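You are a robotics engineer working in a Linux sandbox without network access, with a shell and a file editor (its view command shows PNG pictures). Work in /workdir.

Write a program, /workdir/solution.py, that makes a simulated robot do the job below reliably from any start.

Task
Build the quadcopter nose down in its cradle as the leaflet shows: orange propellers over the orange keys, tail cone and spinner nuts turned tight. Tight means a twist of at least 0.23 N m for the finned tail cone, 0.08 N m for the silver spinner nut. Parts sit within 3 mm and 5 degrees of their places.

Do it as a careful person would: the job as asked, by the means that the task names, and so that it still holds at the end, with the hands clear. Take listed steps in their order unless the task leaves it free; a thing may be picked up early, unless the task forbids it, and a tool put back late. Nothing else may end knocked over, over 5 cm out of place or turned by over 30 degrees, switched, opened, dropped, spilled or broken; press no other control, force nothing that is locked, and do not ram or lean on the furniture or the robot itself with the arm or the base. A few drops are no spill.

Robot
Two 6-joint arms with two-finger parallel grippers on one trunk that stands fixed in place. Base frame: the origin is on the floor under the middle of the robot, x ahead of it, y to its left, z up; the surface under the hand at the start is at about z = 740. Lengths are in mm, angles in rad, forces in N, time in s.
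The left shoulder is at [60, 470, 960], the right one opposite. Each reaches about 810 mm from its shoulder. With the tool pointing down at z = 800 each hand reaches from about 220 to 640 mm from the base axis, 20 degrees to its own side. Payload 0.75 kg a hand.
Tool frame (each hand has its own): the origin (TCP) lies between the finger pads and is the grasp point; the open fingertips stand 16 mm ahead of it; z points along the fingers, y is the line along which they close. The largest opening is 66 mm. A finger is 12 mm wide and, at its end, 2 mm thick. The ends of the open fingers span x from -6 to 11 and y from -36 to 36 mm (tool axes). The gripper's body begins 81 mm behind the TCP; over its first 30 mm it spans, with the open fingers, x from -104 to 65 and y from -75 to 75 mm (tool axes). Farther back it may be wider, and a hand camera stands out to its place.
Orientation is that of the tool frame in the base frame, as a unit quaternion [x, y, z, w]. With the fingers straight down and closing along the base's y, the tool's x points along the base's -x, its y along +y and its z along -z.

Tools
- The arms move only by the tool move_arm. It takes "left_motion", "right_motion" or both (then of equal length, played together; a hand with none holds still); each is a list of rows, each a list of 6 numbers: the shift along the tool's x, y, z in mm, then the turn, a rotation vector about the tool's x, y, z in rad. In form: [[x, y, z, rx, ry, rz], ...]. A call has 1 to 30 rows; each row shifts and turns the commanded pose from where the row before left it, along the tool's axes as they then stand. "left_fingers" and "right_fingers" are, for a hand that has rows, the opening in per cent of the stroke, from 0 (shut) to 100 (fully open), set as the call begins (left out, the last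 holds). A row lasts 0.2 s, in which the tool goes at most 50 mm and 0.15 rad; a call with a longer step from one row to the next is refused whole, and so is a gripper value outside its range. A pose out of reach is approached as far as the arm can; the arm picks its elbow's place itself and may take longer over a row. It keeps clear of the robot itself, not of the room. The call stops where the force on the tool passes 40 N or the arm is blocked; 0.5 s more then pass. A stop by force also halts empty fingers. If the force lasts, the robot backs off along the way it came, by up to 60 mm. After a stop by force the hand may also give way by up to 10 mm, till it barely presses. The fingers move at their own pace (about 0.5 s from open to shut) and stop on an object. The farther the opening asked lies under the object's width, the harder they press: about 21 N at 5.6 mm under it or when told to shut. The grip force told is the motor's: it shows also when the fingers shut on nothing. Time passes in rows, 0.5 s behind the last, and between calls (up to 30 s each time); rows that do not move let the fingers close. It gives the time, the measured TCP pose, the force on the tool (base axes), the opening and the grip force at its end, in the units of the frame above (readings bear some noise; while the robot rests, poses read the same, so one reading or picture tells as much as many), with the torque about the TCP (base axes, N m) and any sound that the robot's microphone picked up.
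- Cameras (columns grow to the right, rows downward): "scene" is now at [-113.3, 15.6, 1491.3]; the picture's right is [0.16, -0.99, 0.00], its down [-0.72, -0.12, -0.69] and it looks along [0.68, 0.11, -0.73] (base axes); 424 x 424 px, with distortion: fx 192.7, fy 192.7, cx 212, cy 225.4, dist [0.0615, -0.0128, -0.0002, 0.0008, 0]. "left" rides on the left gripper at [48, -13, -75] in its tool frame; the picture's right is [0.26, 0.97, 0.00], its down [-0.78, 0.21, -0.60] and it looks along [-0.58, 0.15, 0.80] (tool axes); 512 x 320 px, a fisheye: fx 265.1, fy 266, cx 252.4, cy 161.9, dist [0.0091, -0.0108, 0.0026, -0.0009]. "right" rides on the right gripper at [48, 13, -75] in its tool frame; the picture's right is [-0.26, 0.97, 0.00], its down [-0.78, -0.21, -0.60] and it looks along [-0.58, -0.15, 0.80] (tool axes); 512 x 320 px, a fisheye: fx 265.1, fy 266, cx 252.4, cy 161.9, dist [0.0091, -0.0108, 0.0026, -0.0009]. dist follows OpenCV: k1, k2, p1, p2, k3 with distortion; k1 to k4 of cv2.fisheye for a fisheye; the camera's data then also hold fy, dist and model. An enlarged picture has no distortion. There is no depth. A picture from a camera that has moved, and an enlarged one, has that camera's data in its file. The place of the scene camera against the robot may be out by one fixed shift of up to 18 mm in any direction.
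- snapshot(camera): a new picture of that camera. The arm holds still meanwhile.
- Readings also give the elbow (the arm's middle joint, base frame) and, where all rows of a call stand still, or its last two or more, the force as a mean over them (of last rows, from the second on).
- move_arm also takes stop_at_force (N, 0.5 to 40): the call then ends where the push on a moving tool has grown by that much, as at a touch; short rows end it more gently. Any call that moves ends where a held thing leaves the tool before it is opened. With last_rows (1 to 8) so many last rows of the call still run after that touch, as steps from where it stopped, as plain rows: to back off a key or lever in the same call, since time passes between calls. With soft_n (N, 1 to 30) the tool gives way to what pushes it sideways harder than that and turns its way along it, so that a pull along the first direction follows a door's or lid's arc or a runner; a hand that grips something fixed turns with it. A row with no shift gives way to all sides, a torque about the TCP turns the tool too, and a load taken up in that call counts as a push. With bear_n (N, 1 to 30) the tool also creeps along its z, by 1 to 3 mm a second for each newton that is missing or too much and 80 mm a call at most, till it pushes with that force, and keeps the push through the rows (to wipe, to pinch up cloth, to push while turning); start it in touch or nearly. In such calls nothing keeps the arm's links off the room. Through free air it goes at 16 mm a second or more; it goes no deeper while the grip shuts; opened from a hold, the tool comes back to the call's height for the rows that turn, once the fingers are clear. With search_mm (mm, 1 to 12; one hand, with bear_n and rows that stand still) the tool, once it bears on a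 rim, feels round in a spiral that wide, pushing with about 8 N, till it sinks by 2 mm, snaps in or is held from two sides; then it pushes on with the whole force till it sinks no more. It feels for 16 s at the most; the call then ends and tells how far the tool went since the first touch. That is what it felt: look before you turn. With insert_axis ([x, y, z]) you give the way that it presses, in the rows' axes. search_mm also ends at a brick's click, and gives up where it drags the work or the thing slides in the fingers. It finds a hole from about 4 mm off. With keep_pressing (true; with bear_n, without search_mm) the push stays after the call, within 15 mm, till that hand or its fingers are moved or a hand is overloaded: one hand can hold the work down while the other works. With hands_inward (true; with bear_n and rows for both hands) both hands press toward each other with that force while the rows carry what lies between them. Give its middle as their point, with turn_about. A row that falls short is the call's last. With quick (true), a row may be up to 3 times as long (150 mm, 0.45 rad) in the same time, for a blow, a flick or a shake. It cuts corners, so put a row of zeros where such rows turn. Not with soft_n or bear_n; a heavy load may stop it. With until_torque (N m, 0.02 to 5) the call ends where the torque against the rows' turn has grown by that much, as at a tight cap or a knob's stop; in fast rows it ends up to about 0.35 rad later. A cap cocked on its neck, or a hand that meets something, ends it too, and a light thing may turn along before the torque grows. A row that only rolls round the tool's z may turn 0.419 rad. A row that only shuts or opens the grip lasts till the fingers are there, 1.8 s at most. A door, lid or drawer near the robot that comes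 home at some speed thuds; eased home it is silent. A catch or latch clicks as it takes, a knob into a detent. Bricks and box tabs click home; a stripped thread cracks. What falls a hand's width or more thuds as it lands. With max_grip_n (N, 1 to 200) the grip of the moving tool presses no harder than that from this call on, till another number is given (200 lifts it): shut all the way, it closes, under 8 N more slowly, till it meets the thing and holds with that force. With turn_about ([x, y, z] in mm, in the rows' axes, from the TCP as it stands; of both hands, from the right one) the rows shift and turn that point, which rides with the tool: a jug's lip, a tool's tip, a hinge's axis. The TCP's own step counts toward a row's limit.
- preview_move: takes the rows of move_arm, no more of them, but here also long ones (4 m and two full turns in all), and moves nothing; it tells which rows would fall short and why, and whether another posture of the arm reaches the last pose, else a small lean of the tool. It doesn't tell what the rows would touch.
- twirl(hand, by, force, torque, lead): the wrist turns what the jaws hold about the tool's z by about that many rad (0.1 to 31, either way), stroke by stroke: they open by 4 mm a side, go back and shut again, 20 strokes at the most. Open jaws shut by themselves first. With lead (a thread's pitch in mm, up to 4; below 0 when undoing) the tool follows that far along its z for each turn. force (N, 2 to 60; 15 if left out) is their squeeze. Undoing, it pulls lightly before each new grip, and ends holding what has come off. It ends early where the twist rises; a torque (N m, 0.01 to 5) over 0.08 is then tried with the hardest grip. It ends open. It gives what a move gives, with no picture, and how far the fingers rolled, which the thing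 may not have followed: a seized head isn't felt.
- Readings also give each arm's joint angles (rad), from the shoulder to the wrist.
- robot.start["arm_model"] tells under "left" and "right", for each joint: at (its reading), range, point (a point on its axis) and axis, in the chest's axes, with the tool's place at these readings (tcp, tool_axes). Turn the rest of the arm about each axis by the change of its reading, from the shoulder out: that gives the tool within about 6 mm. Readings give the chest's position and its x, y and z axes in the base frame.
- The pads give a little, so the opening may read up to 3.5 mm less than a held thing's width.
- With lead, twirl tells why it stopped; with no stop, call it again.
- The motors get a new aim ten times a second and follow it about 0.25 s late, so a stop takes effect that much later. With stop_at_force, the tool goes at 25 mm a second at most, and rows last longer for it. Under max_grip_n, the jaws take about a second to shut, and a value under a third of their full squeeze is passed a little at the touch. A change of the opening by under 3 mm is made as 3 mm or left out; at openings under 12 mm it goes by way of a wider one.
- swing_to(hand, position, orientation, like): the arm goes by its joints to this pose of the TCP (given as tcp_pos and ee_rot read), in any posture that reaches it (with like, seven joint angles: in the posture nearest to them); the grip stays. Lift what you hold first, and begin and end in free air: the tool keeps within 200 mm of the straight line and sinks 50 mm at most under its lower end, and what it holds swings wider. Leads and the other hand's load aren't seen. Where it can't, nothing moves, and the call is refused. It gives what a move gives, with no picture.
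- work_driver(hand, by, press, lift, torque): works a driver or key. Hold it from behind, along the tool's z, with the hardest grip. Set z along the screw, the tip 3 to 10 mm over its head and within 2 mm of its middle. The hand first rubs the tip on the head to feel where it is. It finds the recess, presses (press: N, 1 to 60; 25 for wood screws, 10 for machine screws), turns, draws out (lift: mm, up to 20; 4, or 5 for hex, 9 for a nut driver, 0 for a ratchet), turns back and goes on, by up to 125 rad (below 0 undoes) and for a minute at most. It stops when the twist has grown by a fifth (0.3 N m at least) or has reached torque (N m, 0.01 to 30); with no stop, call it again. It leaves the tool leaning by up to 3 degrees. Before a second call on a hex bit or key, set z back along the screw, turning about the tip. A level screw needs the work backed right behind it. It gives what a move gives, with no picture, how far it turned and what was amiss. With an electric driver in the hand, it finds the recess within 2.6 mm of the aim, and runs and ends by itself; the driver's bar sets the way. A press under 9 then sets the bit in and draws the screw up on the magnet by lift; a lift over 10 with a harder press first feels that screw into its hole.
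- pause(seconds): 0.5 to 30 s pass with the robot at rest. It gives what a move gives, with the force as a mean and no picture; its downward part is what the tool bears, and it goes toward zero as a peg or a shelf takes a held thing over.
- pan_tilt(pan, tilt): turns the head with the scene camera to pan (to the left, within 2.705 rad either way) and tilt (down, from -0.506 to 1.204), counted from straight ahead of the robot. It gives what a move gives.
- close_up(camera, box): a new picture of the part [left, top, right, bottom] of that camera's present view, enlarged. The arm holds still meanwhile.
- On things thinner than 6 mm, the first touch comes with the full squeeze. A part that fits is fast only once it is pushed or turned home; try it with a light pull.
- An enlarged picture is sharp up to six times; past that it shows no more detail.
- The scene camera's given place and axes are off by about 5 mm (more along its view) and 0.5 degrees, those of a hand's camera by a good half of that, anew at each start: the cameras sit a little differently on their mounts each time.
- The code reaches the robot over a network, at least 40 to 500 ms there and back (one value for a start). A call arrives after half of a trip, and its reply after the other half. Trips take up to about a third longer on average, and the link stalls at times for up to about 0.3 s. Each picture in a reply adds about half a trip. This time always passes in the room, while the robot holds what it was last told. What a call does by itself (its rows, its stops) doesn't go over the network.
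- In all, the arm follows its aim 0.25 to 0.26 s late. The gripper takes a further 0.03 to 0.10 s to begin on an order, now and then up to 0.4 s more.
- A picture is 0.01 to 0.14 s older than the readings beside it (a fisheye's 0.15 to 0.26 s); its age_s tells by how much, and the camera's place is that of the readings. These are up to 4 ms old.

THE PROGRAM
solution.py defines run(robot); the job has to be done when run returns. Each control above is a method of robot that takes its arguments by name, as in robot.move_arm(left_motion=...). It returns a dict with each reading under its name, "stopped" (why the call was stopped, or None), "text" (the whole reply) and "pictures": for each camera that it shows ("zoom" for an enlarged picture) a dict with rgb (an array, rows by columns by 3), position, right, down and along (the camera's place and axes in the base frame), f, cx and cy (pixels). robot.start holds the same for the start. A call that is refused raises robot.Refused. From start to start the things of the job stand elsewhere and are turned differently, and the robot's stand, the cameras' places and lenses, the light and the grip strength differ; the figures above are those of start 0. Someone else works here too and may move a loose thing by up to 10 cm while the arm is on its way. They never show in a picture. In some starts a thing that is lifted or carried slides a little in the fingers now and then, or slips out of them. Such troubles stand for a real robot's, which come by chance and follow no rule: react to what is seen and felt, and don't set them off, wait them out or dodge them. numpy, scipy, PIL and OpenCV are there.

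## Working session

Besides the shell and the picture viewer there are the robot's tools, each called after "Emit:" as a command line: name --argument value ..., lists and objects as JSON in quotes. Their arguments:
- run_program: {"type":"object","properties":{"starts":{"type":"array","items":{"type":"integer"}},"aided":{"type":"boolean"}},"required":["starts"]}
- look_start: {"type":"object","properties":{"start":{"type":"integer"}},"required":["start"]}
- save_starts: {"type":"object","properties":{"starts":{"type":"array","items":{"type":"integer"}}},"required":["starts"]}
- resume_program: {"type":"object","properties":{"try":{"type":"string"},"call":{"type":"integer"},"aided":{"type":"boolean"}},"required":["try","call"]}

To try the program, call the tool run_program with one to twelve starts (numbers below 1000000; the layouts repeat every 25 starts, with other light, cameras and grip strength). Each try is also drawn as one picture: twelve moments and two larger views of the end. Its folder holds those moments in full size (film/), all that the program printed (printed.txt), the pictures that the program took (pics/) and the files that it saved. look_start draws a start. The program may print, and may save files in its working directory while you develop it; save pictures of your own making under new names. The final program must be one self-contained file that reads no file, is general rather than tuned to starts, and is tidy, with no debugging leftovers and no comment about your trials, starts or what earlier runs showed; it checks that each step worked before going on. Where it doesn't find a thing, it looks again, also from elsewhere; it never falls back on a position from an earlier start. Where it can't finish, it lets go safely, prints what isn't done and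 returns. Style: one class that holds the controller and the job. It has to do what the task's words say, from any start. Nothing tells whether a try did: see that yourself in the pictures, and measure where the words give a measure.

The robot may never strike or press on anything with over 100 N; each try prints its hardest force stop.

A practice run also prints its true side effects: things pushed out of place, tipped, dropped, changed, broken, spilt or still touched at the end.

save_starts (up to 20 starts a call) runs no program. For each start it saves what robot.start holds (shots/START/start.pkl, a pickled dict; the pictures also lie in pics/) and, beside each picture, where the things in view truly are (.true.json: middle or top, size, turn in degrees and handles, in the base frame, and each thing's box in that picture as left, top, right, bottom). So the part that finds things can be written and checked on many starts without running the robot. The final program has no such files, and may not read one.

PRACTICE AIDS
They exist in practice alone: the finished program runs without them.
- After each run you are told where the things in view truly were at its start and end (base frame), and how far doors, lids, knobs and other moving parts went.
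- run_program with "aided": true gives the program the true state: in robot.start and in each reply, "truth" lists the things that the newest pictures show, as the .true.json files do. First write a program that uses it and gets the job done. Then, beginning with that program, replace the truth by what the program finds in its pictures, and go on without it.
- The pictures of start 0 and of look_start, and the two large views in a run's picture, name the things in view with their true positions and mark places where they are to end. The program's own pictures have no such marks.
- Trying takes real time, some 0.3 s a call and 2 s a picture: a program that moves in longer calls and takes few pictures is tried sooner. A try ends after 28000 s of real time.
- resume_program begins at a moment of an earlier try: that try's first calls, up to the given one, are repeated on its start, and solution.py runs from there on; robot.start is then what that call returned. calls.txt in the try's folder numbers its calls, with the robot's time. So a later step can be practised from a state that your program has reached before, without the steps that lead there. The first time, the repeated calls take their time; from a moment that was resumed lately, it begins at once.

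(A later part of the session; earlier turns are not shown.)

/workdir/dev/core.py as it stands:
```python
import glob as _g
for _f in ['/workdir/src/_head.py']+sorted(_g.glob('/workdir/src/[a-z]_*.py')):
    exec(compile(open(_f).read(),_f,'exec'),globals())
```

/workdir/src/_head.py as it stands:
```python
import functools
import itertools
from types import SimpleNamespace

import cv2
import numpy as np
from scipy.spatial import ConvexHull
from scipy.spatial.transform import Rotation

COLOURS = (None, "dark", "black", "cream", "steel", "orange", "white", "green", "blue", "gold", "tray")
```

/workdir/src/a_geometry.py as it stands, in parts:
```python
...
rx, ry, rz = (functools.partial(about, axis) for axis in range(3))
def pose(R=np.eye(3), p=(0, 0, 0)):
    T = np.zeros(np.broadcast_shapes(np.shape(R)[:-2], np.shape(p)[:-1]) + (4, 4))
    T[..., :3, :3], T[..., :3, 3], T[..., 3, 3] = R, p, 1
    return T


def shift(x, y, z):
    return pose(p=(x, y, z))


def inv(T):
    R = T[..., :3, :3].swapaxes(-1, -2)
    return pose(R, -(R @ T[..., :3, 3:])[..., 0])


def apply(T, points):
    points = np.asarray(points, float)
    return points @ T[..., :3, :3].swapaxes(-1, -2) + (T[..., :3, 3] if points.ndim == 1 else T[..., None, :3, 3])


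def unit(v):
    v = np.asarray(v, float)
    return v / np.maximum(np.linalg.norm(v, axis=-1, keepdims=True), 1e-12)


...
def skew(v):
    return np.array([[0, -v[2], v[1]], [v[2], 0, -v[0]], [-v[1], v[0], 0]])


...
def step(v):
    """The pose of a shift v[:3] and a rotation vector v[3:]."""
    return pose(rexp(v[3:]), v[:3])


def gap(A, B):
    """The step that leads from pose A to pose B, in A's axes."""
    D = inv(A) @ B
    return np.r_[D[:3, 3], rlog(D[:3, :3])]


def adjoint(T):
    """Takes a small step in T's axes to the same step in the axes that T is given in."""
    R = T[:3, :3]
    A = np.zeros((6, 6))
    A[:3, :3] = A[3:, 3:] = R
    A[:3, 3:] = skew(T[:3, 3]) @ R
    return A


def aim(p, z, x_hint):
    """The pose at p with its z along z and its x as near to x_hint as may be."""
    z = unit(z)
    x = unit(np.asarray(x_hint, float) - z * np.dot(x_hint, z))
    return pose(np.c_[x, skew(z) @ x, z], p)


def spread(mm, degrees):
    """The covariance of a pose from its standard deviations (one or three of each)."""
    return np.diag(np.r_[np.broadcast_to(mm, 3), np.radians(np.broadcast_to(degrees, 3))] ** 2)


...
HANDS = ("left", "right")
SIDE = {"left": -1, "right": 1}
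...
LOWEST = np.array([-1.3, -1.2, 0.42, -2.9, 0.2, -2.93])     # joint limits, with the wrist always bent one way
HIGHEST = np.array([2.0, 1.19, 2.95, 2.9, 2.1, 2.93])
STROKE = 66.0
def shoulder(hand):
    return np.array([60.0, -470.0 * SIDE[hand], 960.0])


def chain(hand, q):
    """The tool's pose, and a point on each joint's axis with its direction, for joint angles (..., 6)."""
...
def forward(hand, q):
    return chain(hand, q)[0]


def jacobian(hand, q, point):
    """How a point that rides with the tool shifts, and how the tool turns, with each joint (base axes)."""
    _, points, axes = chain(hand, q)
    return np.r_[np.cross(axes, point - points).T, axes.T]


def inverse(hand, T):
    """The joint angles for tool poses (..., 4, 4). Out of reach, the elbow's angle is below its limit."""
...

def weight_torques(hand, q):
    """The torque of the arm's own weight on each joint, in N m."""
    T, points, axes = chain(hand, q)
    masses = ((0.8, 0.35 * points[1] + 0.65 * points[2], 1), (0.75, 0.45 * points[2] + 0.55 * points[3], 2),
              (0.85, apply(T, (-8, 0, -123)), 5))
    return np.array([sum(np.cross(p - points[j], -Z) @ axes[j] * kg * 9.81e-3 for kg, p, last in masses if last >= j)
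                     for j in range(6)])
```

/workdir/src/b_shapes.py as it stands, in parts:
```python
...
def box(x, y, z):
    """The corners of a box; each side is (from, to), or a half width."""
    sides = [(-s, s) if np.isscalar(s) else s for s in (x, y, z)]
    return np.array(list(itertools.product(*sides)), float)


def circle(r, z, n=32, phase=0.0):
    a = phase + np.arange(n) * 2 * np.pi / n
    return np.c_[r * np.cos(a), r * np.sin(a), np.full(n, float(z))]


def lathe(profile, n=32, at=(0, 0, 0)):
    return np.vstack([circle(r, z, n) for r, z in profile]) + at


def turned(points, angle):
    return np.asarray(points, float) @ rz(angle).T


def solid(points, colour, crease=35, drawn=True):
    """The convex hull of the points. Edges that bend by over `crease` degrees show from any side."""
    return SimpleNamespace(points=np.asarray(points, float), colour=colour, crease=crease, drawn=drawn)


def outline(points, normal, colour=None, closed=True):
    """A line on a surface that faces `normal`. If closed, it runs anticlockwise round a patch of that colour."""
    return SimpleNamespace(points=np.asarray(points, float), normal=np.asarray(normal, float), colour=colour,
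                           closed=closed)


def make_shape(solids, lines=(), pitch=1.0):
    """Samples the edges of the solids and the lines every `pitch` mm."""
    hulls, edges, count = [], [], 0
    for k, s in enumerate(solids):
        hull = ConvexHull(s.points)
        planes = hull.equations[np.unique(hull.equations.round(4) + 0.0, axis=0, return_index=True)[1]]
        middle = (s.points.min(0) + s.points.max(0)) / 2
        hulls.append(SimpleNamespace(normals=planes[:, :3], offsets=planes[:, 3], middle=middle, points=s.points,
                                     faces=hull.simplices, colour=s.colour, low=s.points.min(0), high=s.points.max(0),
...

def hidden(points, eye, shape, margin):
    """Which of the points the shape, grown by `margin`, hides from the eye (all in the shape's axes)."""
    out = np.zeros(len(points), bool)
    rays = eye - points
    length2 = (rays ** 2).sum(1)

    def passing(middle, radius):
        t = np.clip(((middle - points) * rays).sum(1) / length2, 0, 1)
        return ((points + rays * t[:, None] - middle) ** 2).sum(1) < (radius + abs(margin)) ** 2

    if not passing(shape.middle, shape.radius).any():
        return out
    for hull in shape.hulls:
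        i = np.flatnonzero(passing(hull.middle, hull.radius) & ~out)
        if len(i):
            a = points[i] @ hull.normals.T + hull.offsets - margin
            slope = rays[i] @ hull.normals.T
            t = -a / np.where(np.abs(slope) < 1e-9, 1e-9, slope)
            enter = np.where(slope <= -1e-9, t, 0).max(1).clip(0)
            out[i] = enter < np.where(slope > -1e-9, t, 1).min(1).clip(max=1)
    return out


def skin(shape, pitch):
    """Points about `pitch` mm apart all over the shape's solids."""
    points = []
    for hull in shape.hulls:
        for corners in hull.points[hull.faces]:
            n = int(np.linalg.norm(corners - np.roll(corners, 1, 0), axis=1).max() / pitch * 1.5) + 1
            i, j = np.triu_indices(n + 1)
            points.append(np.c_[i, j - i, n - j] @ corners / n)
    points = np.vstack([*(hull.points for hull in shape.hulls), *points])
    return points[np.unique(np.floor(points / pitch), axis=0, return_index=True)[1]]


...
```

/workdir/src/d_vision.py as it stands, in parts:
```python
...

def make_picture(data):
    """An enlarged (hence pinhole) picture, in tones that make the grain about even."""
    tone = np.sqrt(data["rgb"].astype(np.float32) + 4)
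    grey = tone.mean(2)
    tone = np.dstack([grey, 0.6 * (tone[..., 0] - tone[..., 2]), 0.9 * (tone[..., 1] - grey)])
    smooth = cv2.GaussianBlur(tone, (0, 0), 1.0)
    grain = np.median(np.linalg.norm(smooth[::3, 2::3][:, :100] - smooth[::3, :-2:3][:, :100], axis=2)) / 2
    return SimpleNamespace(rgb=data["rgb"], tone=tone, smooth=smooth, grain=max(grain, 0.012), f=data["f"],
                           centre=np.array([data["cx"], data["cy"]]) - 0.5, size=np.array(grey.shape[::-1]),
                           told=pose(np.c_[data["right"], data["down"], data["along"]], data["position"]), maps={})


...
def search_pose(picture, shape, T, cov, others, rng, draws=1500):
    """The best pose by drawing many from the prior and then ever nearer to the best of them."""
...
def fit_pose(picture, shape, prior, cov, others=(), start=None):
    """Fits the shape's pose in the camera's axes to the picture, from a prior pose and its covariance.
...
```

View /workdir/v/a.png

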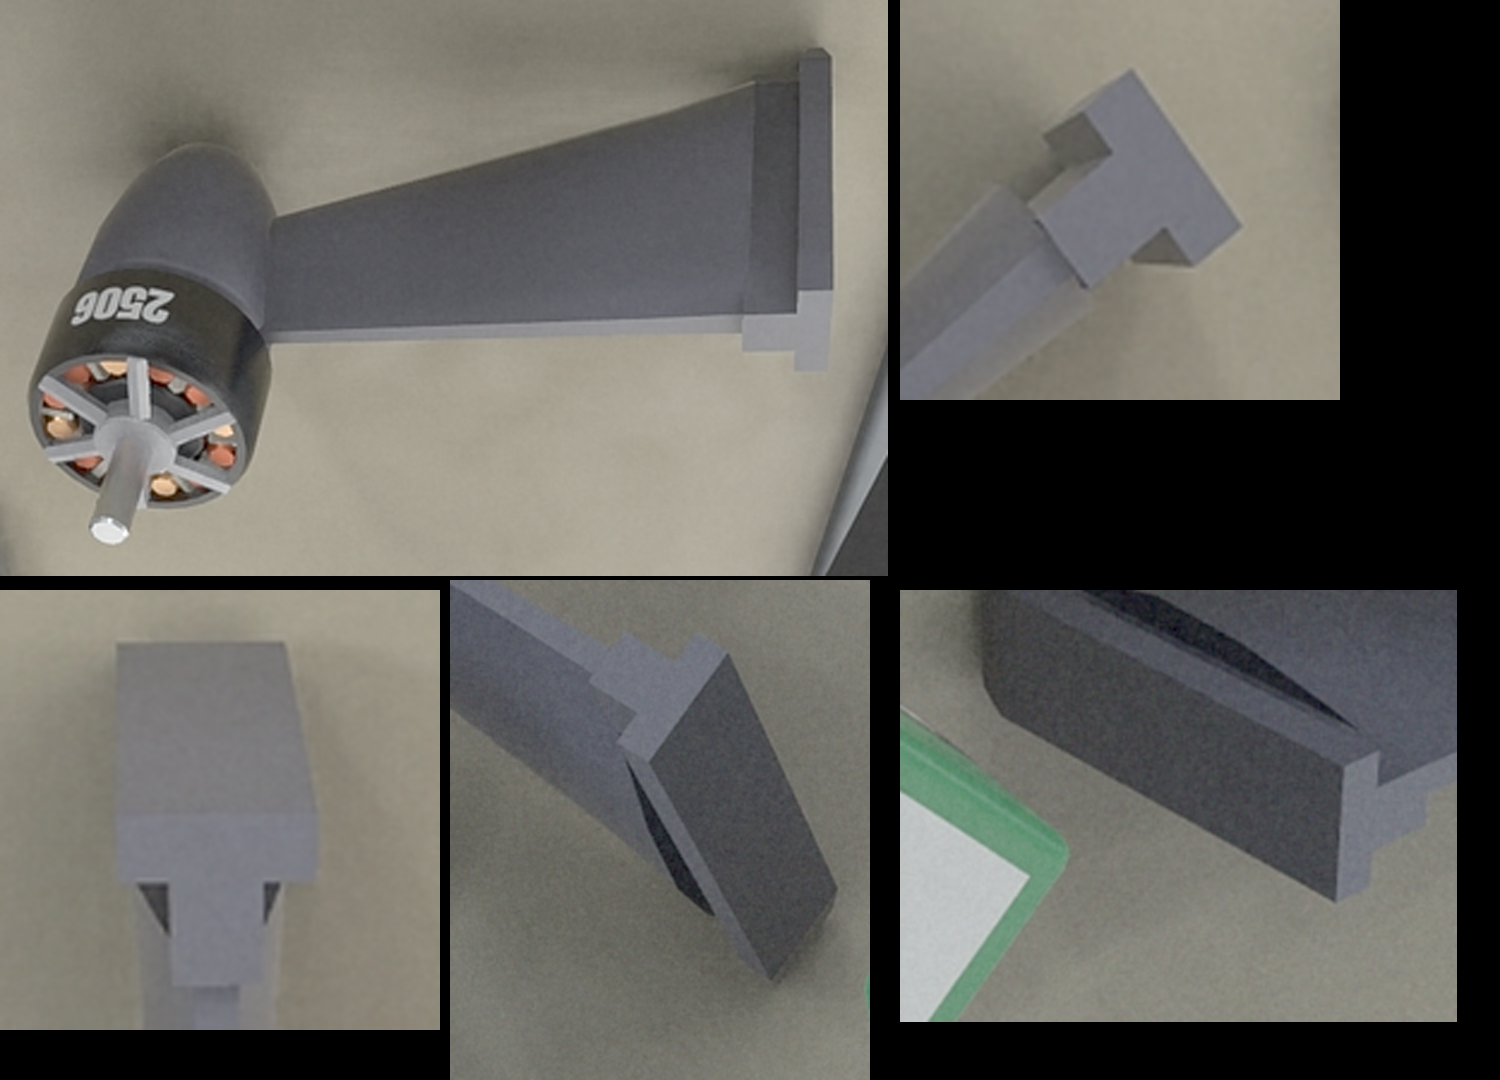

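```bash
cd /workdir; python3 - <<'E'
import re
s=open('src/a_geometry.py').read()
i=s.index('def weight_torques')
s=s[:i]+'''def weight_torques(hand, q):
    """The torque of the arm's own weight on each joint, in N m."""
    T, points, axes = chain(hand, q)
    base, elbow, wrist = points[..., 1, :], points[..., 2, :], points[..., 3, :]
    masses = ((0.8, 0.35 * base + 0.65 * elbow, 1), (0.75, 0.45 * elbow + 0.55 * wrist, 2),
              (0.85, apply(T, (-8, 0, -123)), 5))
    return sum((np.cross(p[..., None, :] - points, -Z) * axes).sum(-1) * kg * 9.81e-3 * (np.arange(6) <= last)
               for kg, p, last in masses)
'''
open('src/a_geometry.py','w').write(s)
s=open('src/b_shapes.py').read()
s=s.replace('''def solid(points''','''def mirrored(points, *axes):
    """The points with their mirror images in the axes of these numbers."""
    points = np.asarray(points, float)
    for axis in axes:
        points = np.vstack([points, points * (1 - 2 * np.eye(3)[axis])])
    return points


def solid(points''')
s=s.replace('''def hidden(points''','''def patch(corner, side, other_side, colour):
    """The outline of a parallelogram that faces along side x other_side."""
    a, b = np.asarray(side, float), np.asarray(other_side, float)
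    return outline(np.array([0 * a, a, a + b, b]) + corner, unit(np.cross(a, b)), colour)


def round_about(items, count):
    """Solids or lines, repeated evenly round the z axis."""
    return [SimpleNamespace(**{key: turned(value, 2 * np.pi * k / count) if key in ("points", "normal") else value
                               for key, value in vars(item).items()}) for k in range(count) for item in items]


def hidden(points''',1) if False else s
s=s.replace('''def make_shape(''','''def patch(corner, side, other_side, colour):
    """The outline of a parallelogram that faces along side x other_side."""
    a, b = np.asarray(side, float), np.asarray(other_side, float)
    return outline(np.array([0 * a, a, a + b, b]) + corner, unit(np.cross(a, b)), colour)


def round_about(items, count):
    """Solids or lines, repeated evenly round the z axis."""
    return [SimpleNamespace(**{key: turned(value, 2 * np.pi * k / count) if key in ("points", "normal") else value
                               for key, value in vars(item).items()}) for k in range(count) for item in items]


def make_shape(''',1)
i=s.index('def skin')
s=s[:i]+'''CELL = 12.0


def skin(shape):
    """Points all over the shape's solids, in clusters (clusters, members, 3) that begin with their middlemost."""
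    if not hasattr(shape, "skin"):
        pitch, points = 2.5 if shape.radius < 190 else 6.0, [hull.points for hull in shape.hulls]
        for corners in itertools.chain(*(hull.points[hull.faces] for hull in shape.hulls)):
            a, b, c = np.roll(corners, -np.linalg.norm(np.roll(corners, 1, 0) - np.roll(corners, 2, 0), axis=1).argmin(), 0)
            s, t = (np.linspace(0, 1, 2 + int(np.linalg.norm(v) / pitch * 1.5)) for v in (b - a, c - b))
            points.append((a + s[:, None, None] * (b - a + t[:, None] * (c - b))).reshape(-1, 3))
        points = np.vstack(points)
        points = points[np.unique(np.floor(points / pitch) @ (1, 1e3, 1e6), return_index=True)[1]]
        points = points[distances(shape, points, 0.1) > -0.5]
        cells = np.unique(np.floor(points / CELL) @ (1, 1e3, 1e6), return_inverse=True)[1]
        clusters = np.split(points[np.argsort(cells)], np.cumsum(np.bincount(cells))[:-1])
        shape.skin = np.array([np.vstack([c[np.linalg.norm(c - c.mean(0), axis=1).argmin()],
                                          c[np.linspace(0, len(c) - 1, 29).round().astype(int)]]) for c in clusters],
                              np.float32)
    return shape.skin


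def distances(shape, points, reach):
    """A lower bound of how far the points lie outside the shape (below 0: inside), up to `reach`."""
    out = np.full(len(points), float(reach))
    x, y, z = np.ascontiguousarray(points.T)
    for hull in shape.hulls:
        low, high = hull.low - reach, hull.high + reach
        i = np.flatnonzero((x > low[0]) & (x < high[0]) & (y > low[1]) & (y < high[1]) & (z > low[2]) & (z < high[2]))
        for part in np.array_split(i, 1 + len(i) // 4000) if len(i) else ():
            p = points[part]
            to_box = np.linalg.norm(np.maximum(hull.low - p, p - hull.high).clip(0), axis=1)
            d = (hull.normals @ p.T + hull.offsets[:, None]).max(0)
            out[part] = np.minimum(out[part], np.where(d > 0, np.maximum(d, to_box), d))
    return out


def gather(bodies):
    """The skins of all the (shape, pose)."""
    return np.concatenate([apply(T.astype(np.float32), skin(shape).reshape(-1, 3)).reshape(skin(shape).shape)
                           for shape, T in bodies]).astype(np.float32)


def room(shape, poses, obstacles, enough):
    """How far the shape stays from the obstacles' skins at each of the poses, up to `enough`."""
    out = np.full(len(poses), float(enough))
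    back, middles = inv(poses).astype(np.float32), apply(poses, shape.middle)
    reach = shape.radius + enough + CELL
    around = np.flatnonzero(((obstacles[:, 0] > middles.min(0, initial=1e4) - reach)
                             & (obstacles[:, 0] < middles.max(0, initial=-1e4) + reach)).all(1))
    for first in range(0, len(poses) if len(around) else 0, 128):
        i, c = np.nonzero(cdist(middles[first:first + 128], obstacles[around, 0]) < reach)
        i, c = i + first, around[c]
        d = distances(shape, np.einsum("nij,nj->ni", back[i, :3, :3], obstacles[c, 0]) + back[i, :3, 3], enough + CELL)
        np.minimum.at(out, i, d)
        near = (d < out[i] + 0.75 * CELL) & (out[i] > 0)
        i, c = i[near], c[near]
        points = obstacles[c] @ back[i, :3, :3].swapaxes(1, 2) + back[i, None, :3, 3]
        np.minimum.at(out, i, distances(shape, points.reshape(-1, 3), enough).reshape(points.shape[:2]).min(1))
    return out
'''
open('src/b_shapes.py','w').write(s)
s=open('src/_head.py').read()
s=s.replace('from scipy.spatial import ConvexHull\n','from scipy.sparse.csgraph import dijkstra\nfrom scipy.spatial import ConvexHull\nfrom scipy.spatial.distance import cdist\n')
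open('src/_head.py','w').write(s)
E
cat > src/c_parts.py <<'E'
# ---------------------------------------------------------------- what things look like, z up as they stand in the craft

TABLE = 740.0


def cradle_model(plate=64.8, thick=8.4, top=111.5, bottom=71.3, outer=37.0, inner=28.56, mouth=30.55, throat=108.45,
                 post_x=25.7, post_y=21.66, post=4.1, pad=16.3, pad_top=10.6, mark_in=42.0, mark_out=56.2, mark=8.0,
                 screw_at=57.1, screw=4.1):
    """The slots for the keys lie along x."""
    angles = np.linspace(0.111, np.pi - 0.111, 9)
    section = [(inner, 0, bottom), (outer, 0, bottom), (outer, 0, top), (mouth, 0, top), (inner, 0, throat)]
    ring = [solid(np.vstack([turned(section, a), turned(section, b)]), "cream") for a, b in zip(angles, angles[1:])]
    posts = [solid(lathe([(post, thick), (post, bottom)], 16, (post_x, s * post_y, 0)), "steel") for s in (1, -1)]
    solids = [solid(box(plate, plate, (0, thick)), "steel"), solid(lathe([(pad, thick), (pad, pad_top)]), "black")]
    marks = [outline([(mark_in, -mark, thick), (mark_out, 0, thick), (mark_in, mark, thick)], Z, "orange")]
    screws = [outline(circle(screw, thick + 0.3, 16) + (screw_at, screw_at, 0), Z, "black")]
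    return solids + round_about(ring + posts, 2), round_about(marks, 2) + round_about(screws, 4)


def fuselage_model(r0=28.0, r1=28.0, r2=27.0, r3=24.5, r4=20.5, r5=15.0, r6=7.0, key=33.0, key_thick=2.5, key_top=-48.0,
                   key_high=-54.0, key_low=-88.0, key_foot=-100.0, slot=3.0, slot_foot=-44.0, bay=15.5, head=6.3,
                   head_in=17.7, head_out=22.3, window=4.5, window_top=-12.0, window_foot=-24.0, lens=6.0):
    """From the middle of the tail's face; the keys lie along x."""
    profile = [(r0, 0), (r1, -112), (r2, -126), (r3, -140), (r4, -153), (r5, -164), (r6, -172)]
    fin = [(26, key_thick, key_top), (key, key_thick, key_high), (key, key_thick, key_low), (26, key_thick, key_foot)]
    wall = np.sqrt(r0 ** 2 - slot ** 2)
    tee = [(wall, slot), (head_out, slot), (head_out, head), (head_in, head)]
    lines = [patch((wall, -slot, slot_foot), 2 * slot * Y, -slot_foot * Z, "black"),
             outline([(x, y, 0) for x, y in tee] + [(x, -y, 0) for x, y in tee[::-1]], Z, "black", closed=False),
             patch(turned((r0, -window, window_foot), np.pi / 4), turned(2 * window * Y, np.pi / 4),
                   (window_top - window_foot) * Z, "black")]
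    return ([solid(lathe(profile, 48), "dark")] + round_about([solid(mirrored(fin, 1), "orange")], 2),
            round_about(lines, 4) + [patch((-bay, -bay, 0), 2 * bay * X, 2 * bay * Y, None),
                                     outline(circle(lens, -172, 16)[::-1], -Z)])


def wing_model(back=-87.5, head_out=-83.5, neck_out=-77.5, head=6.0, neck=2.7, foot=-44.0, bevel=2.0, inset=1.2,
               neck_foot=-40.0, root_edge=1.6, root_thick=4.3, root_fat=-24.0, tip_top=0.0, tip_edge=1.2, tip_thick=3.0,
               tip_fat=-14.0, tip_foot=-24.0, pod0=14.0, pod1=13.3, pod2=10.5, pod3=6.5, pod_tip=-34.0, can=14.5,
               can_foot=2.0, can_top=20.0, boss=5.5, boss_top=22.0, shaft=2.5, shaft_top=38.0):
    """From the motor's axis at the height of the root's top; x points away from the fuselage."""
    tee = np.vstack([box((back, head_out), head, (foot + bevel, 0)),
                     box((back + inset, head_out - inset), head - inset, (foot, foot))])
    blade = [(neck_out, root_edge, 0), (neck_out, root_thick, root_fat), (neck_out, 1, neck_foot),
             (-10, tip_edge, tip_top), (-10, tip_thick, tip_fat), (-10, 0.8, tip_foot)]
    pod = [(pod0, can_foot), (pod1, pod_tip + 21), (pod2, pod_tip + 10), (pod3, pod_tip + 3), (2, pod_tip)]
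    return [solid(tee, "dark"), solid(box((head_out, neck_out), neck, (neck_foot, 0)), "dark"),
            solid(mirrored(blade, 1), "dark", 50), solid(lathe(pod), "dark", 45),
            solid(lathe([(can, can_foot), (can, can_top)]), "black"),
            solid(lathe([(boss, can_top), (boss, boss_top)], 16), "steel"),
            solid(lathe([(shaft, boss_top), (shaft, shaft_top)], 16), "steel")], []


def pack_model(side=15.0, top=60.0, bevel=0.8, label=11.5, print_side=12.0, print_foot=8.0, print_top=46.0):
    body = np.vstack([box(side, side - bevel, (bevel, top - bevel)), box(side - bevel, side, (bevel, top - bevel)),
                      box(side - bevel, side - bevel, (0, top))])
    sides = [patch((side, -print_side, print_foot), 2 * print_side * Y, (print_top - print_foot) * Z, "black")]
    return ([solid(body, "green", 60)],
            [patch((-label, -label, top), 2 * label * X, 2 * label * Y, "white")] + round_about(sides, 4))


def controller_model(plug=15.0, disc_foot=6.0, disc=23.0, disc_top=9.0, board=15.0, board_foot=22.0, board_top=23.6,
                     bolt_at=12.0, bolt=2.2, bolt_top=26.0, chip=6.3):
    bolts = [solid(lathe([(bolt, board_top), (bolt, bolt_top)], 12, (bolt_at, bolt_at, 0)), "gold")]
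    return ([solid(box(plug, plug, (0, disc_foot)), "black"),
             solid(lathe([(disc, disc_foot), (disc, disc_top)], 48), "blue"),
             solid(box(board - 2, board - 2, (disc_top, board_foot)), None, drawn=False),
             solid(box(board, board, (board_foot, board_top)), "blue")] + round_about(bolts, 4),
            [outline(circle(chip, board_top + 0.8, 4), Z, "black")])


def cone_model(r0=28.0, r1=27.5, r2=25.0, r3=19.5, r4=11.0, top=62.0, fin=1.5, root_foot=28.0, root_top=58.0,
               span=44.0, tip_foot=50.0, tip_top=70.0, knee=36.0, knee_top=70.0):
    blade = [(23, fin, root_foot), (span, fin, tip_foot), (span, fin, tip_top), (knee, fin, knee_top), (11, fin, root_top)]
    return ([solid(lathe([(r0, 0), (r1, 12), (r2, 26), (r3, 44), (r4, top)], 48), "dark")]
            + round_about([solid(mirrored(blade, 1), "dark")], 4), [])


def propeller_model(colour="orange", twist=0.35, hub=5.5, top=7.0, bore=2.8, level=3.5, tip=38.0, a0=2.5, a1=5.5,
                    a2=7.0, a3=5.5, a4=2.0, b0=-2.5, b1=-5.5, b2=-7.0, b3=-5.5, b4=-2.0):
    stations = (5, 12, 20, 31, tip)
    edge = np.array([(x, y, twist * y + level) for x, y in zip(2 * stations, (a0, a1, a2, a3, a4, b0, b1, b2, b3, b4))])
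    return ([solid(lathe([(hub, 0), (hub, top)], 24), colour)]
            + round_about([solid(np.vstack([edge - 0.3 * Z, edge + 0.3 * Z]), colour, 100)], 2),
            [outline(circle(bore, top, 16), Z)])


def nut_model(r0=8.0, r1=8.0, r2=7.2, r3=5.5, r4=3.0, top=18.0):
    return [solid(lathe([(r0, 0), (r1, 8), (r2, 11.5), (r3, 14.7), (r4, 17), (0.6, top)]), "steel", 50)], []


def tray_model(half_x=145.0, half_y=120.0, top=6.0):
    return [solid(box(half_x, half_y, (0, top)), "tray")], []


def finger_model(tip=16.0, tip_low=-3.0, tip_high=8.5, tip_in=0.0, tip_out=2.0, low=-20.0, high=22.0, inner=6.0,
                 outer=21.0):
    """The finger on the tool's +y side, with the gripper shut."""
    waist = box((low, high), (inner, outer), (-36, -36))
    return [solid(np.vstack([box((tip_low, tip_high), (tip_in, tip_out), (tip, tip)), waist]), "black"),
            solid(np.vstack([waist, box((-28, 33), (8, 28), (-56, -47)), box((-24, 28), (9, 30), (-78, -78))]), "black",
                  drawn=False)], []


def palm_model(side):
    """The gripper without its fingers: rail, body, camera with its strut, and the bracket on the other side."""
    lens = box(9, 9, (-19, -1)) @ (rz(side * 1.83) @ rx(side * -0.64)).T + (48, 13 * side, -75)
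    blocks = [box((-20, 24), 52, (-106, -76)), box((-24, 28), 76, (-110, -81)), box((-44, 24), 26, (-150, -106)),
              box(30, 36, (-215, -150)), lens, box((20, 52), (13 * side - 4, 13 * side + 4), (-96, -84)),
              np.vstack([box((-44, -44), 23, (-146, -112)), box((-106, -70), 23, (-142, -102))])]
    return [solid(block, "black", drawn=False) for block in blocks], []


def link_model(length, radius):
    return [solid(lathe([(radius, -radius), (radius, length)], 8), "black", drawn=False)], []


@functools.cache
def shape_of(model, *details):
    return make_shape(*model(*details))


@functools.cache
def fingers_shape(opening):
    fingers = finger_model()[0]
    return make_shape([solid((s.points + Y * opening / 2) * (1, side, 1), s.colour, drawn=s.drawn)
                       for s in fingers for side in (1, -1)])
E
cat > src/e_estimate.py <<'E'
# ---------------------------------------------------------------- the controller and the job

SAG = np.array([0, 2.7, 2.7, 5.0, 5.0, 5.0]) * 1e-3         # how far a joint stays off its aim, per N m of weight
FRICTION = np.array([6.0, 12.5, 11.0, 3.0, 3.5, 5.5]) * 1e-3    # and by its friction
PLAY = spread(0.25, 0.05)


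class Setback(Exception):
    """A step did not work out."""


class Builder:
    """Builds the quadcopter.

    One Kalman filter holds the errors of the joints' readings and of the cameras' mounts, and the poses of all things.
    Each of these is a node with a pose in its parent's axes, and each picture ties two nodes together."""

    def __init__(self, robot):
        self.robot, self.rng = robot, np.random.default_rng(0)
        self.P, self.nodes, self.things, self.arms = np.zeros((0, 0)), [], [], []
        pictures = robot.start["pictures"]
        self.scene = self.add_node(told_pose(pictures["scene"]), spread(11, 0.5), name="scene", lens=pictures["scene"])
        for hand in HANDS:
            arm = self.add_node(np.eye(4), PLAY, hand=hand, held=None, command=None, read=None, errors=np.zeros(10),
                                error_block=self.add_block(np.diag(np.radians([1.2, 0.7, 0.7, 3.5, 3.5, 3.5,
                                                                               0.03, 0.05, 0.15, 0.15]) ** 2)))
            self.arms.append(arm)
        self.take_readings(robot.start)
        for arm in self.arms:
            arm.mount = inv(arm.read) @ told_pose(pictures[arm.hand])
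            arm.camera = self.add_node(arm.mount, spread(1.8, 0.2), arm, name=arm.hand, lens=pictures[arm.hand])

    # ---- the estimate

    def add_block(self, cov):
        block = slice(len(self.P), len(self.P) + len(cov))
        self.P = np.pad(self.P, (0, len(cov)))
        self.P[block, block] = cov
        return block

    def add_node(self, T, cov, parent=None, **more):
        self.nodes.append(Node(pose=T, parent=parent, block=self.add_block(cov), **more))
        return self.nodes[-1]

    def add_thing(self, kind, T, cov):
        self.things.append(self.add_node(T, cov, kind=kind, shape=shape_of(*KINDS[kind].model), fitted=False))
        return self.things[-1]

    def other(self, arm):
        return self.arms[arm is self.arms[0]]

    @staticmethod
    def error_slopes(arm, q):
        """Each joint's reading is off by a constant, and the four in the middle also by the load on them."""
        slopes = np.zeros(np.shape(q) + (10,))
        slopes[..., :6] = np.eye(6)
        slopes[..., range(1, 5), range(6, 10)] = weight_torques(arm.hand, q)[..., 1:5]
        return slopes

    def joints(self, arm):
        """The true joint angles."""
        q = inverse(arm.hand, arm.read)
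        return q + self.error_slopes(arm, q) @ arm.errors

    def where(self, node):
        if hasattr(node, "hand"):
            return forward(node.hand, self.joints(node)) @ node.pose
        return node.pose if node.parent is None else self.where(node.parent) @ node.pose

    def slopes(self, node):
        """How the node's pose, in its own axes, follows the filter's state."""
        J = np.zeros((6, len(self.P)))
        if hasattr(node, "hand"):
            q, T = self.joints(node), self.where(node)
            J[:, node.error_block] = (adjoint(pose(T[:3, :3].T)) @ jacobian(node.hand, q, T[:3, 3])
                                      @ self.error_slopes(node, q))
        elif node.parent is not None:
            J = adjoint(inv(node.pose)) @ self.slopes(node.parent)
        J[:, node.block] += np.eye(6)
        return J

    def relation(self, base, node):
        """The node's pose in the axes of another, and its slopes."""
        T = inv(self.where(base)) @ self.where(node)
        return T, self.slopes(node) - adjoint(inv(T)) @ self.slopes(base)

    def doubt(self, base, node, point=(0, 0, 0)):
        """The covariance, in the base frame's axes, of where a point of the node lies against the other node."""
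        J = self.where(node)[:3, :3] @ np.c_[np.eye(3), -skew(point)] @ self.relation(base, node)[1]
        return J @ self.P @ J.T

    def absorb(self, base, node, T, information, pull=np.zeros(6)):
        """Takes in a measurement: the node stands near T in the axes of `base`."""
        total = np.zeros(len(self.P))
        for _ in range(3):
            expected, J = self.relation(base, node)
            A = self.P @ J.T
            gain = A @ np.linalg.inv(np.eye(6) + information @ J @ A)
            change = gain @ (pull + information @ (gap(expected, T) + J @ total)) - total
            total += change
            for each in self.nodes:
                each.pose = each.pose @ step(change[each.block])
            for arm in self.arms:
                arm.errors = arm.errors + change[arm.error_block]
        self.P -= gain @ information @ A.T
        self.P = (self.P + self.P.T) / 2

    def loosen(self, node, cov):
        self.P[node.block, node.block] += cov

    def reset(self, node, parent, T, cov):
        """Forgets where the node was."""
        node.parent, node.pose = parent, T
        self.P[node.block] = self.P[:, node.block] = 0
        self.loosen(node, cov)

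    def attach(self, node, parent):
        """From now on the node rides with `parent`, or with nothing."""
        node.pose, J = (self.where(node), self.slopes(node)) if parent is None else self.relation(parent, node)
        node.parent = parent
        self.P[node.block] = J @ self.P
        self.P[:, node.block] = self.P @ J.T

    def take_readings(self, reply):
        for arm in self.arms:
            before = arm.read
            arm.read = pose(Rotation.from_quat(reply[arm.hand + "_ee_rot"]).as_matrix(), reply[arm.hand + "_tcp_pos"])
            arm.opening = float(reply[arm.hand + "_grip_width"])
            if before is not None:
                kept = np.exp(-max(stride(gap(before, arm.read)) - 0.5, 0) / 120)
                arm.pose = step(kept * gap(np.eye(4), arm.pose))
                self.P[arm.block] *= kept
                self.P[:, arm.block] *= kept
                self.loosen(arm, (1 - kept ** 2) * PLAY)

E
cat > src/f_see.py <<'E'
    # ---- seeing

    def bodies(self, arm, q=None, opening=None):
        """The (shape, pose) of the arm's fingers, palm, forearm and upper arm."""
        T, points, axes = chain(arm.hand, self.joints(arm) if q is None else q)
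        return [(fingers_shape(round(max(arm.opening if opening is None else opening, 0))), T),
                (shape_of(palm_model, SIDE[arm.hand]), T),
                (shape_of(link_model, 290, 38), aim(points[2], points[3] - points[2], axes[1])),
                (shape_of(link_model, 330, 50), aim(points[1], points[2] - points[1], axes[1]))]

    def screens(self, camera, but=()):
        """The (shape, pose in the base frame, margin) of all that may hide something from the camera."""
        screens = [(thing.shape, self.where(thing), 0.3) for thing in self.things if thing not in but]
        for arm in self.arms:
            fingers, *rest = self.bodies(arm)
            screens += [(*fingers, 1.2)] + [(*body, 3.0) for body in rest if camera is not arm.camera]
        return screens

    def enlarge(self, camera, points, border=6):
        """An enlarged picture that holds the points, or None where they are out of view."""
        lens = camera.lens
        size = np.array(lens["rgb"].shape[1::-1])
        pixels = lens_pixels(lens, apply(inv(self.where(camera)), points))
        low, high = np.maximum(pixels.min(0) - border, 0), np.minimum(pixels.max(0) + border, size)
        if (high - low).min() < 2 * border:
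            return None
        side = int(np.clip((high - low).max(), size[0] / 6, size[1]))
        corner = np.clip((low + high - side) / 2, 0, size - side).astype(int)
        reply = self.robot.close_up(camera=camera.name, box=[*corner.tolist(), *(corner + side).tolist()])
        picture = make_picture(reply["pictures"]["zoom"])
        if camera.parent is not None:
            camera.parent.read = picture.told @ inv(camera.parent.mount)
        return picture

    def look(self, camera, *things, around=None, slack=None):
        """Fits the things to a new picture of them, or of the points `around`. Tells which of them it found."""
        if around is None:
            around = []
            for thing in things:
                reach = 2.5 * np.sqrt(np.linalg.eigvalsh(self.doubt(camera, thing, thing.shape.middle))[-1])
                around.extend((apply(self.where(thing), thing.shape.corners)[:, None]
                               + reach * np.r_[np.eye(3), -np.eye(3)]).reshape(-1, 3))
        picture = self.enlarge(camera, around)
        return [thing for thing in things if picture and self.measure(picture, camera, thing, slack)]

    def measure(self, picture, camera, thing, slack=None):
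        """Fits one thing to the picture and takes the result in. It also tries whether the thing has moved."""
        expected, J = self.relation(camera, thing)
        cov, noise = J @ self.P @ J.T, fit_noise(picture, thing.shape, expected)
        to_camera = inv(self.where(camera))
        screens = [(shape, to_camera @ T, margin) for shape, T, margin in self.screens(camera, [thing])]
        fit = best_fit(picture, thing.shape, expected, cov + noise, screens, self.rng)
        if fit is None:
            return None
        if fit.quality < 0.8 and slack is not None:
            moved = best_fit(picture, thing.shape, expected, cov + noise + slack, screens, self.rng)
            if moved and moved.quality > fit.quality + 0.06 and moved.count > 0.6 * fit.count:
                fit = moved
        self.seen(picture, camera, thing, expected, fit)
        if fit.quality < 0.45:
            return None
        off = gap(expected, fit.pose)
        if off @ np.linalg.solve(cov + noise, off) > 25:
            self.loosen(thing, 4 * np.outer(off, off) + (0 if slack is None else slack))
        soften = np.linalg.inv(np.eye(6) + fit.information @ noise)
        self.absorb(camera, thing, fit.pose, soften @ fit.information, soften @ fit.pull)
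        return fit

    def seen(self, *details):   # DEV
        pass   # DEV

    def viewpoints(self, arm, point, distance, but=(), count=1500):
        """Postures in which the arm is clear and its camera sees the point from about that far, with their costs."""
        rays = unit(self.rng.normal(size=(count, 3)) * (1, 1, 0.8))
        rays[:, 2] = -np.abs(rays[:, 2])
        ranges = distance * np.exp(self.rng.uniform(-0.2, 0.7, count))
        right = unit(np.cross(unit(point - shoulder(arm.hand)) + 0.6 * self.rng.normal(size=(count, 3)) + Z, rays))
        eyes = point - rays * ranges[:, None]
        q = inverse(arm.hand, pose(np.stack([right, np.cross(rays, right), rays], 2) @ rx(-0.25), eyes) @ inv(arm.mount))
        cost = self.strain(arm, q) + 3 * np.abs(np.log(ranges / distance))
        i = np.argsort(cost)[:min(np.isfinite(cost).sum(), 160)]
        for shape, T, _ in self.screens(arm.camera, but):
            if len(i) and np.abs(T[:3, 3] - self.where(arm)[:3, 3]).max() > 2:
                i = i[~hidden(apply(inv(T), eyes[i]), apply(inv(T), point), shape, 1.0)]
        margin = self.margin(arm) + 5
        i = i[self.clearance(arm, q[i], self.obstacles(arm), margin, STROKE) >= margin]
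        return q[i], rays[i], cost[i]

    def watch(self, arm, point, distance, but=(), unlike=(), steep=0.7):
        """Brings the arm's camera to see the point, along a ray unlike the given ones. Gives the ray, or None."""
        q, rays, cost = self.viewpoints(arm, point, distance, but)
        cost = cost + 0.4 * np.abs(q - self.joints(arm)).max(1) + 2 * np.abs(rays[:, 2] + steep)
        for ray in unlike:
            cost += 4 * np.clip(rays @ unit(ray), -1, 1) ** 4
        for i in np.argsort(cost)[:4]:
            if self.travel(arm, q[i], STROKE):
                return rays[i]
        return None

E
cat > src/g_move.py <<'E'
    # ---- moving

    def call(self, name, **arguments):
        reply = getattr(self.robot, name)(**arguments)
        self.take_readings(reply)
        return reply

    def anchor(self, arm):
        """Makes the commanded pose a known one, where the arm stands."""
        q = inverse(arm.hand, arm.read)
        q = q - SAG * weight_torques(arm.hand, q)
        arm.command = forward(arm.hand, q)
        self.call("swing_to", hand=arm.hand, position=arm.command[:3, 3].tolist(),
                  orientation=Rotation.from_matrix(arm.command[:3, :3]).as_quat().tolist(),
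                  like=np.insert(q, 2, 0).tolist())

    def follow(self, arm, path, opening=None, **options):
        """Moves through true joint angles, one to a row, and aims beyond them by the joints' sag and friction."""
        path = np.array(path)
        ways = np.clip(np.diff(path, axis=0, prepend=[self.joints(arm)]) / 0.001, -1, 1)
        read = path - self.error_slopes(arm, path) @ arm.errors
        rows = []
        for T in forward(arm.hand, read - SAG * weight_torques(arm.hand, read) + FRICTION * ways):
            for left in range(int(stride(gap(arm.command, T)) / 46) + 1, 0, -1):
                rows.append(gap(arm.command, T) / left)
                arm.command = arm.command @ step(rows[-1])
        if opening is not None:
            options[arm.hand + "_fingers"] = float(np.clip(100 * opening / STROKE, 0, 100))
        for first in range(0, len(rows), 30):
            reply = self.call("move_arm", **{arm.hand + "_motion": np.array(rows[first:first + 30]).tolist()}, **options)
            if reply["stopped"]:
                self.anchor(arm)
                raise Setback(f"the {arm.hand} arm was stopped: {reply['stopped']}")
        return reply

    def set_fingers(self, arm, opening, **options):
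        return self.call("move_arm", **{arm.hand + "_motion": [[0] * 6],
                                        arm.hand + "_fingers": float(np.clip(100 * opening / STROKE, 0, 100))}, **options)

    def strain(self, arm, q):
        """A cost for postures near the joints' limits; beyond them it is infinite."""
        read = q - arm.errors[:6]
        spare = np.minimum(read - LOWEST, HIGHEST - read)
        cost = (np.clip(1 - spare / 0.3, 0, 1) ** 2).sum(-1) + 0.15 * np.abs(q[..., 3]) + 0.08 * np.abs(q[..., 5])
        return np.where(spare.min(-1) > 0, cost, np.inf)

    def obstacles(self, arm, but=(), other_arm=True):
        bodies = [(thing.shape, self.where(thing)) for thing in self.things
                  if thing is not arm.held and thing not in but]
        return gather(bodies + (self.bodies(self.other(arm)) if other_arm else []))

    def margin(self, arm):
        """The clearance for free moves, which is wider while the arm's errors are little known."""
        J = self.slopes(arm)[:3]
        return 14 + 2.5 * np.sqrt(np.linalg.eigvalsh(J @ self.P @ J.T)[-1])

    def clearance(self, arm, q, obstacles, enough, opening, load=None):
        """How far the gripper, the forearm and the load (shape, pose in the hand) stay from table and obstacles."""
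        T, points, axes = chain(arm.hand, q)
        forearm = pose(np.stack([axes[:, 1], np.cross(SIDE[arm.hand] * axes[:, 3], axes[:, 1]),
                                 SIDE[arm.hand] * axes[:, 3]], 2), points[:, 2])
        bodies = [(fingers_shape(round(max(opening, 0))), T), (shape_of(palm_model, SIDE[arm.hand]), T),
                  (shape_of(link_model, 290, 38), forearm)] + ([(load[0], T @ load[1])] if load else [])
        bracket = apply(inv(forearm) @ T, (-88, 0, -135))
        out = np.where((bracket[:, 2] < 290) & (np.hypot(bracket[:, 0], bracket[:, 1]) < 80), -1.0, enough)
        for shape, poses in bodies:
            out = np.minimum(out, (poses[:, 2, :3] @ shape.corners.T).min(1) + poses[:, 2, 3] - TABLE)
        for shape, poses in bodies:
            out[out > 0] = np.minimum(out[out > 0], room(shape, poses[out > 0], obstacles, enough))
        return out

    @staticmethod
    def load(arm):
        return arm.held and (arm.held.shape, arm.held.pose)

    def route(self, arm, goal, opening):
        """A clear path of joint angles to the goal, by a road map whose roads are checked as they are needed."""
        obstacles, margin = self.obstacles(arm), self.margin(arm)
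        clear = functools.partial(self.clearance, arm, obstacles=obstacles, enough=margin, opening=opening,
                                  load=self.load(arm))
        ends = np.array([self.joints(arm), goal])
        end_poses, end_room = forward(arm.hand, ends), clear(ends)

        def road(a, b):
            q = np.linspace(a, b, 3 + int(np.abs(b - a) @ (600, 600, 450, 200, 200, 110) / 14))
            away = cdist(forward(arm.hand, q)[:, :3, 3], end_poses[:, :3, 3])
            needed = np.minimum(margin, (np.minimum(end_room, margin) - 1.5 + 0.08 * away).min(1))
            return np.isfinite(self.strain(arm, q[1:-1] * 0.98 + 0.01 * (LOWEST + HIGHEST))).all() and all(
                (clear(q[first::4]) >= needed[first::4]).all() for first in (2, 0, 1, 3))

        if road(*ends):
            return ends
        raised = [shift(0, 0, up) @ T @ shift(0, 0, -back) for T in end_poses
                  for up, back in itertools.product((0, 40, 90, 160, 240), (0, 50, 110))]
        between = ends[0] + self.rng.uniform(0, 1, (50, 1)) * (ends[1] - ends[0])
        stops = np.vstack([inverse(arm.hand, np.array(raised)),
                           between + self.rng.normal(size=(50, 6)) * 0.3 - (0, 0.35, 0.15, 0, 0, 0)])
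        stops = stops[np.isfinite(self.strain(arm, stops))]
        stops = np.vstack([ends, stops[clear(stops) >= min(margin, end_room.min() + 5)]])
        lengths, checked = cdist(stops * (3, 3, 2, 1, 1, 0.7), stops * (3, 3, 2, 1, 1, 0.7)) ** 1.1 + 0.25, set()
        for _ in range(70):
            before, way = dijkstra(lengths, indices=1, return_predecessors=True)[1], [0]
            while way[-1] > 1 or len(way) == 1:
                way.append(before[way[-1]])
            if way[-1] < 0:
                return None
            for a, b in zip(way, way[1:]):
                if (a, b) not in checked and not road(stops[a], stops[b]):
                    lengths[a, b] = lengths[b, a] = 0
                    break
                checked.add((a, b))
            else:
                return stops[way]
        return None

    def travel(self, arm, goal, opening=None):
        """Goes to a posture through free air, gently at the ends and corners. Tells whether there was a way."""
        corners = self.route(arm, goal, max(arm.opening, opening or 0))
        if corners is None:
            return False
        path = []
        for a, b in zip(corners, corners[1:]):
            poses = forward(arm.hand, np.linspace(a, b, 9))
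            length = max(sum(stride(gap(A, B)) for A, B in zip(poses, poses[1:])), 230 * np.abs(b - a).max())
            rows = int(length / 38 + 2.5)
            speeds = np.minimum(np.minimum(np.arange(rows) + 0.7, np.arange(rows)[::-1] + 0.5), 2)
            path.extend(a + (b - a) * (np.cumsum(speeds) / speeds.sum())[:, None])
        self.follow(arm, path, opening)
        return True

    def slide(self, arm, T, speed=8.0, **options):
        """Takes the tool straight to a pose, by so many mm a row."""
        start = self.where(arm)
        v = gap(start, T)
        shares = np.linspace(0, 1, 2 + int(stride(v) / speed))[1:]
        path = inverse(arm.hand, np.array([start @ step(v * share) for share in shares]) @ inv(arm.pose))
        if (path - arm.errors[:6] < LOWEST - 0.13).any() or (path - arm.errors[:6] > HIGHEST + 0.08).any():
            raise Setback(f"the {arm.hand} arm does not reach")
        return self.follow(arm, path, **options)

    def park(self, arm):
        rest = inverse(arm.hand, aim((270, -430 * SIDE[arm.hand], 1120), (0.25, 0, -1), -X))
        if np.abs(self.joints(arm) - rest).max() > 0.15 and not self.travel(arm, rest):
            raise Setback(f"the {arm.hand} arm finds no way to its rest")

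E
python3 - <<'E'
s=open('/workdir/src/a_geometry.py').read()
s=s.replace('''def adjoint(T):''','''def stride(v):
    """The length of a step in mm, or what its turn counts for in a row."""
    return max(np.linalg.norm(v[:3]), 330 * np.linalg.norm(v[3:]))


def adjoint(T):''')
open('/workdir/src/a_geometry.py','w').write(s)
s=open('/workdir/src/d_vision.py').read()
s=s.replace('''def make_picture(data):''','''def told_pose(data):
    """The camera's pose as the picture's data give it."""
    U, _, V = np.linalg.svd(np.c_[data["right"], data["down"], data["along"]])
    return pose(U @ V, data["position"])


def lens_pixels(lens, points):
    """Where points in the camera's axes show in its plain picture."""
    r = np.maximum(np.hypot(points[:, 0], points[:, 1]), 1e-6)
    angle = np.arctan2(r, points[:, 2])
    if len(lens["dist"]) == 5:
        angle = np.tan(np.minimum(angle, 1.0))
    bent = angle * (1 + lens["dist"][0] * angle ** 2 + lens["dist"][1] * angle ** 4)
    return (lens["cx"], lens["cy"]) + lens["f"] * points[:, :2] * (bent / r)[:, None]


def make_picture(data):''')
s=s.replace('told=pose(np.c_[data["right"], data["down"], data["along"]], data["position"])','told=told_pose(data)')
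s+='''

def best_fit(picture, shape, prior, cov, others, rng):
    """Searches and fits the pose, more often where the match is poor."""
    best = None
    for attempt in range(3):
        T = search_pose(picture, shape, prior, cov, others, rng)
        fit = fit_pose(picture, shape, prior, cov, others, search_pose(picture, shape, T, cov / 9, others, rng, 600))
        if fit and best and stride(gap(fit.pose, best.pose)) < 1.5:
            return best
        if fit and (best is None or fit.quality > best.quality):
            best = fit
        if best and best.quality > 0.75:
            break
    return best


def fit_noise(picture, shape, T):
    """The covariance of a fit's errors that no number of edge samples takes away; it is widest along the ray."""
    ray = shape.middle - inv(T)[:3, 3]
    distance = np.linalg.norm(ray)
    blur = 0.1 + 0.15 * distance / picture.f
    cov = spread(blur, np.degrees(blur / shape.radius))
    cov[:3, :3] += np.outer(ray, ray) * (blur / shape.radius) ** 2
    A = adjoint(pose(p=shape.middle))
    return A @ cov @ A.T
'''
open('/workdir/src/d_vision.py','w').write(s)
s=open('/workdir/src/e_estimate.py').read()
s=s.replace('''class Setback(Exception):
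    """A step did not work out."""


''','''Setback = RuntimeError      # raised where a step did not work out


''').replace('PLAY = spread(0.25, 0.05)\n\n\nSetback','PLAY = spread(0.25, 0.05)\nSetback').replace('Node(pose=T,','SimpleNamespace(number=len(self.nodes), pose=T,')
open('/workdir/src/e_estimate.py','w').write(s)
E
cat > src/c_zkinds.py <<'E'
KINDS = {name: SimpleNamespace(model=model) for name, model in {
    "cradle": (cradle_model,), "fuselage": (fuselage_model,), "wing": (wing_model,), "pack": (pack_model,),
    "controller": (controller_model,), "cone": (cone_model,), "orange propeller": (propeller_model, "orange"),
    "white propeller": (propeller_model, "white"), "nut": (nut_model,), "tray": (tray_model,)}.items()}
E
python3 - <<'E'
import pickle
for s in range(12):
    d=pickle.load(open(f'/workdir/shots/{s}/start.pkl','rb'))
    if s==0: print(d.keys(),{k:(v if k!='rgb' else v.shape) for k,v in d['pictures']['scene'].items()},d['pictures']['left']['dist'])
E
cat runs/006_start3/printed.txt | tail -5; ls runs/006_start3
```

```text
dict_keys(['stopped', 'text', 'time', 'left_tcp_pos', 'left_ee_rot', 'left_ft_force', 'left_wrist_torque', 'left_grip_width', 'left_gripper_force', 'left_joint angles', 'left_elbow', 'right_tcp_pos', 'right_ee_rot', 'right_ft_force', 'right_wrist_torque', 'right_grip_width', 'right_gripper_force', 'right_joint angles', 'right_elbow', 'chest position', 'chest axes', 'head pan, tilt', 'pictures', 'arm_model']) {'position': array([-113.3,   15.6, 1491.3]), 'right': array([ 0.1634, -0.9866,  0.    ]), 'down': array([-0.7158, -0.1186, -0.6882]), 'along': array([ 0.6789,  0.1125, -0.7255]), 'f': 192.7, 'cx': 212.0, 'cy': 225.4, 'fy': 192.7, 'dist': array([ 0.0615, -0.0128, -0.0002,  0.0008,  0.    ]), 'model': 'radial', 'age_s':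 0.045, 'rgb': (424, 424, 3)} [ 0.0091 -0.0108  0.0026 -0.0009]
calls.txt
film
film.png
log.pkl
pics
printed.txt
solution.py
```

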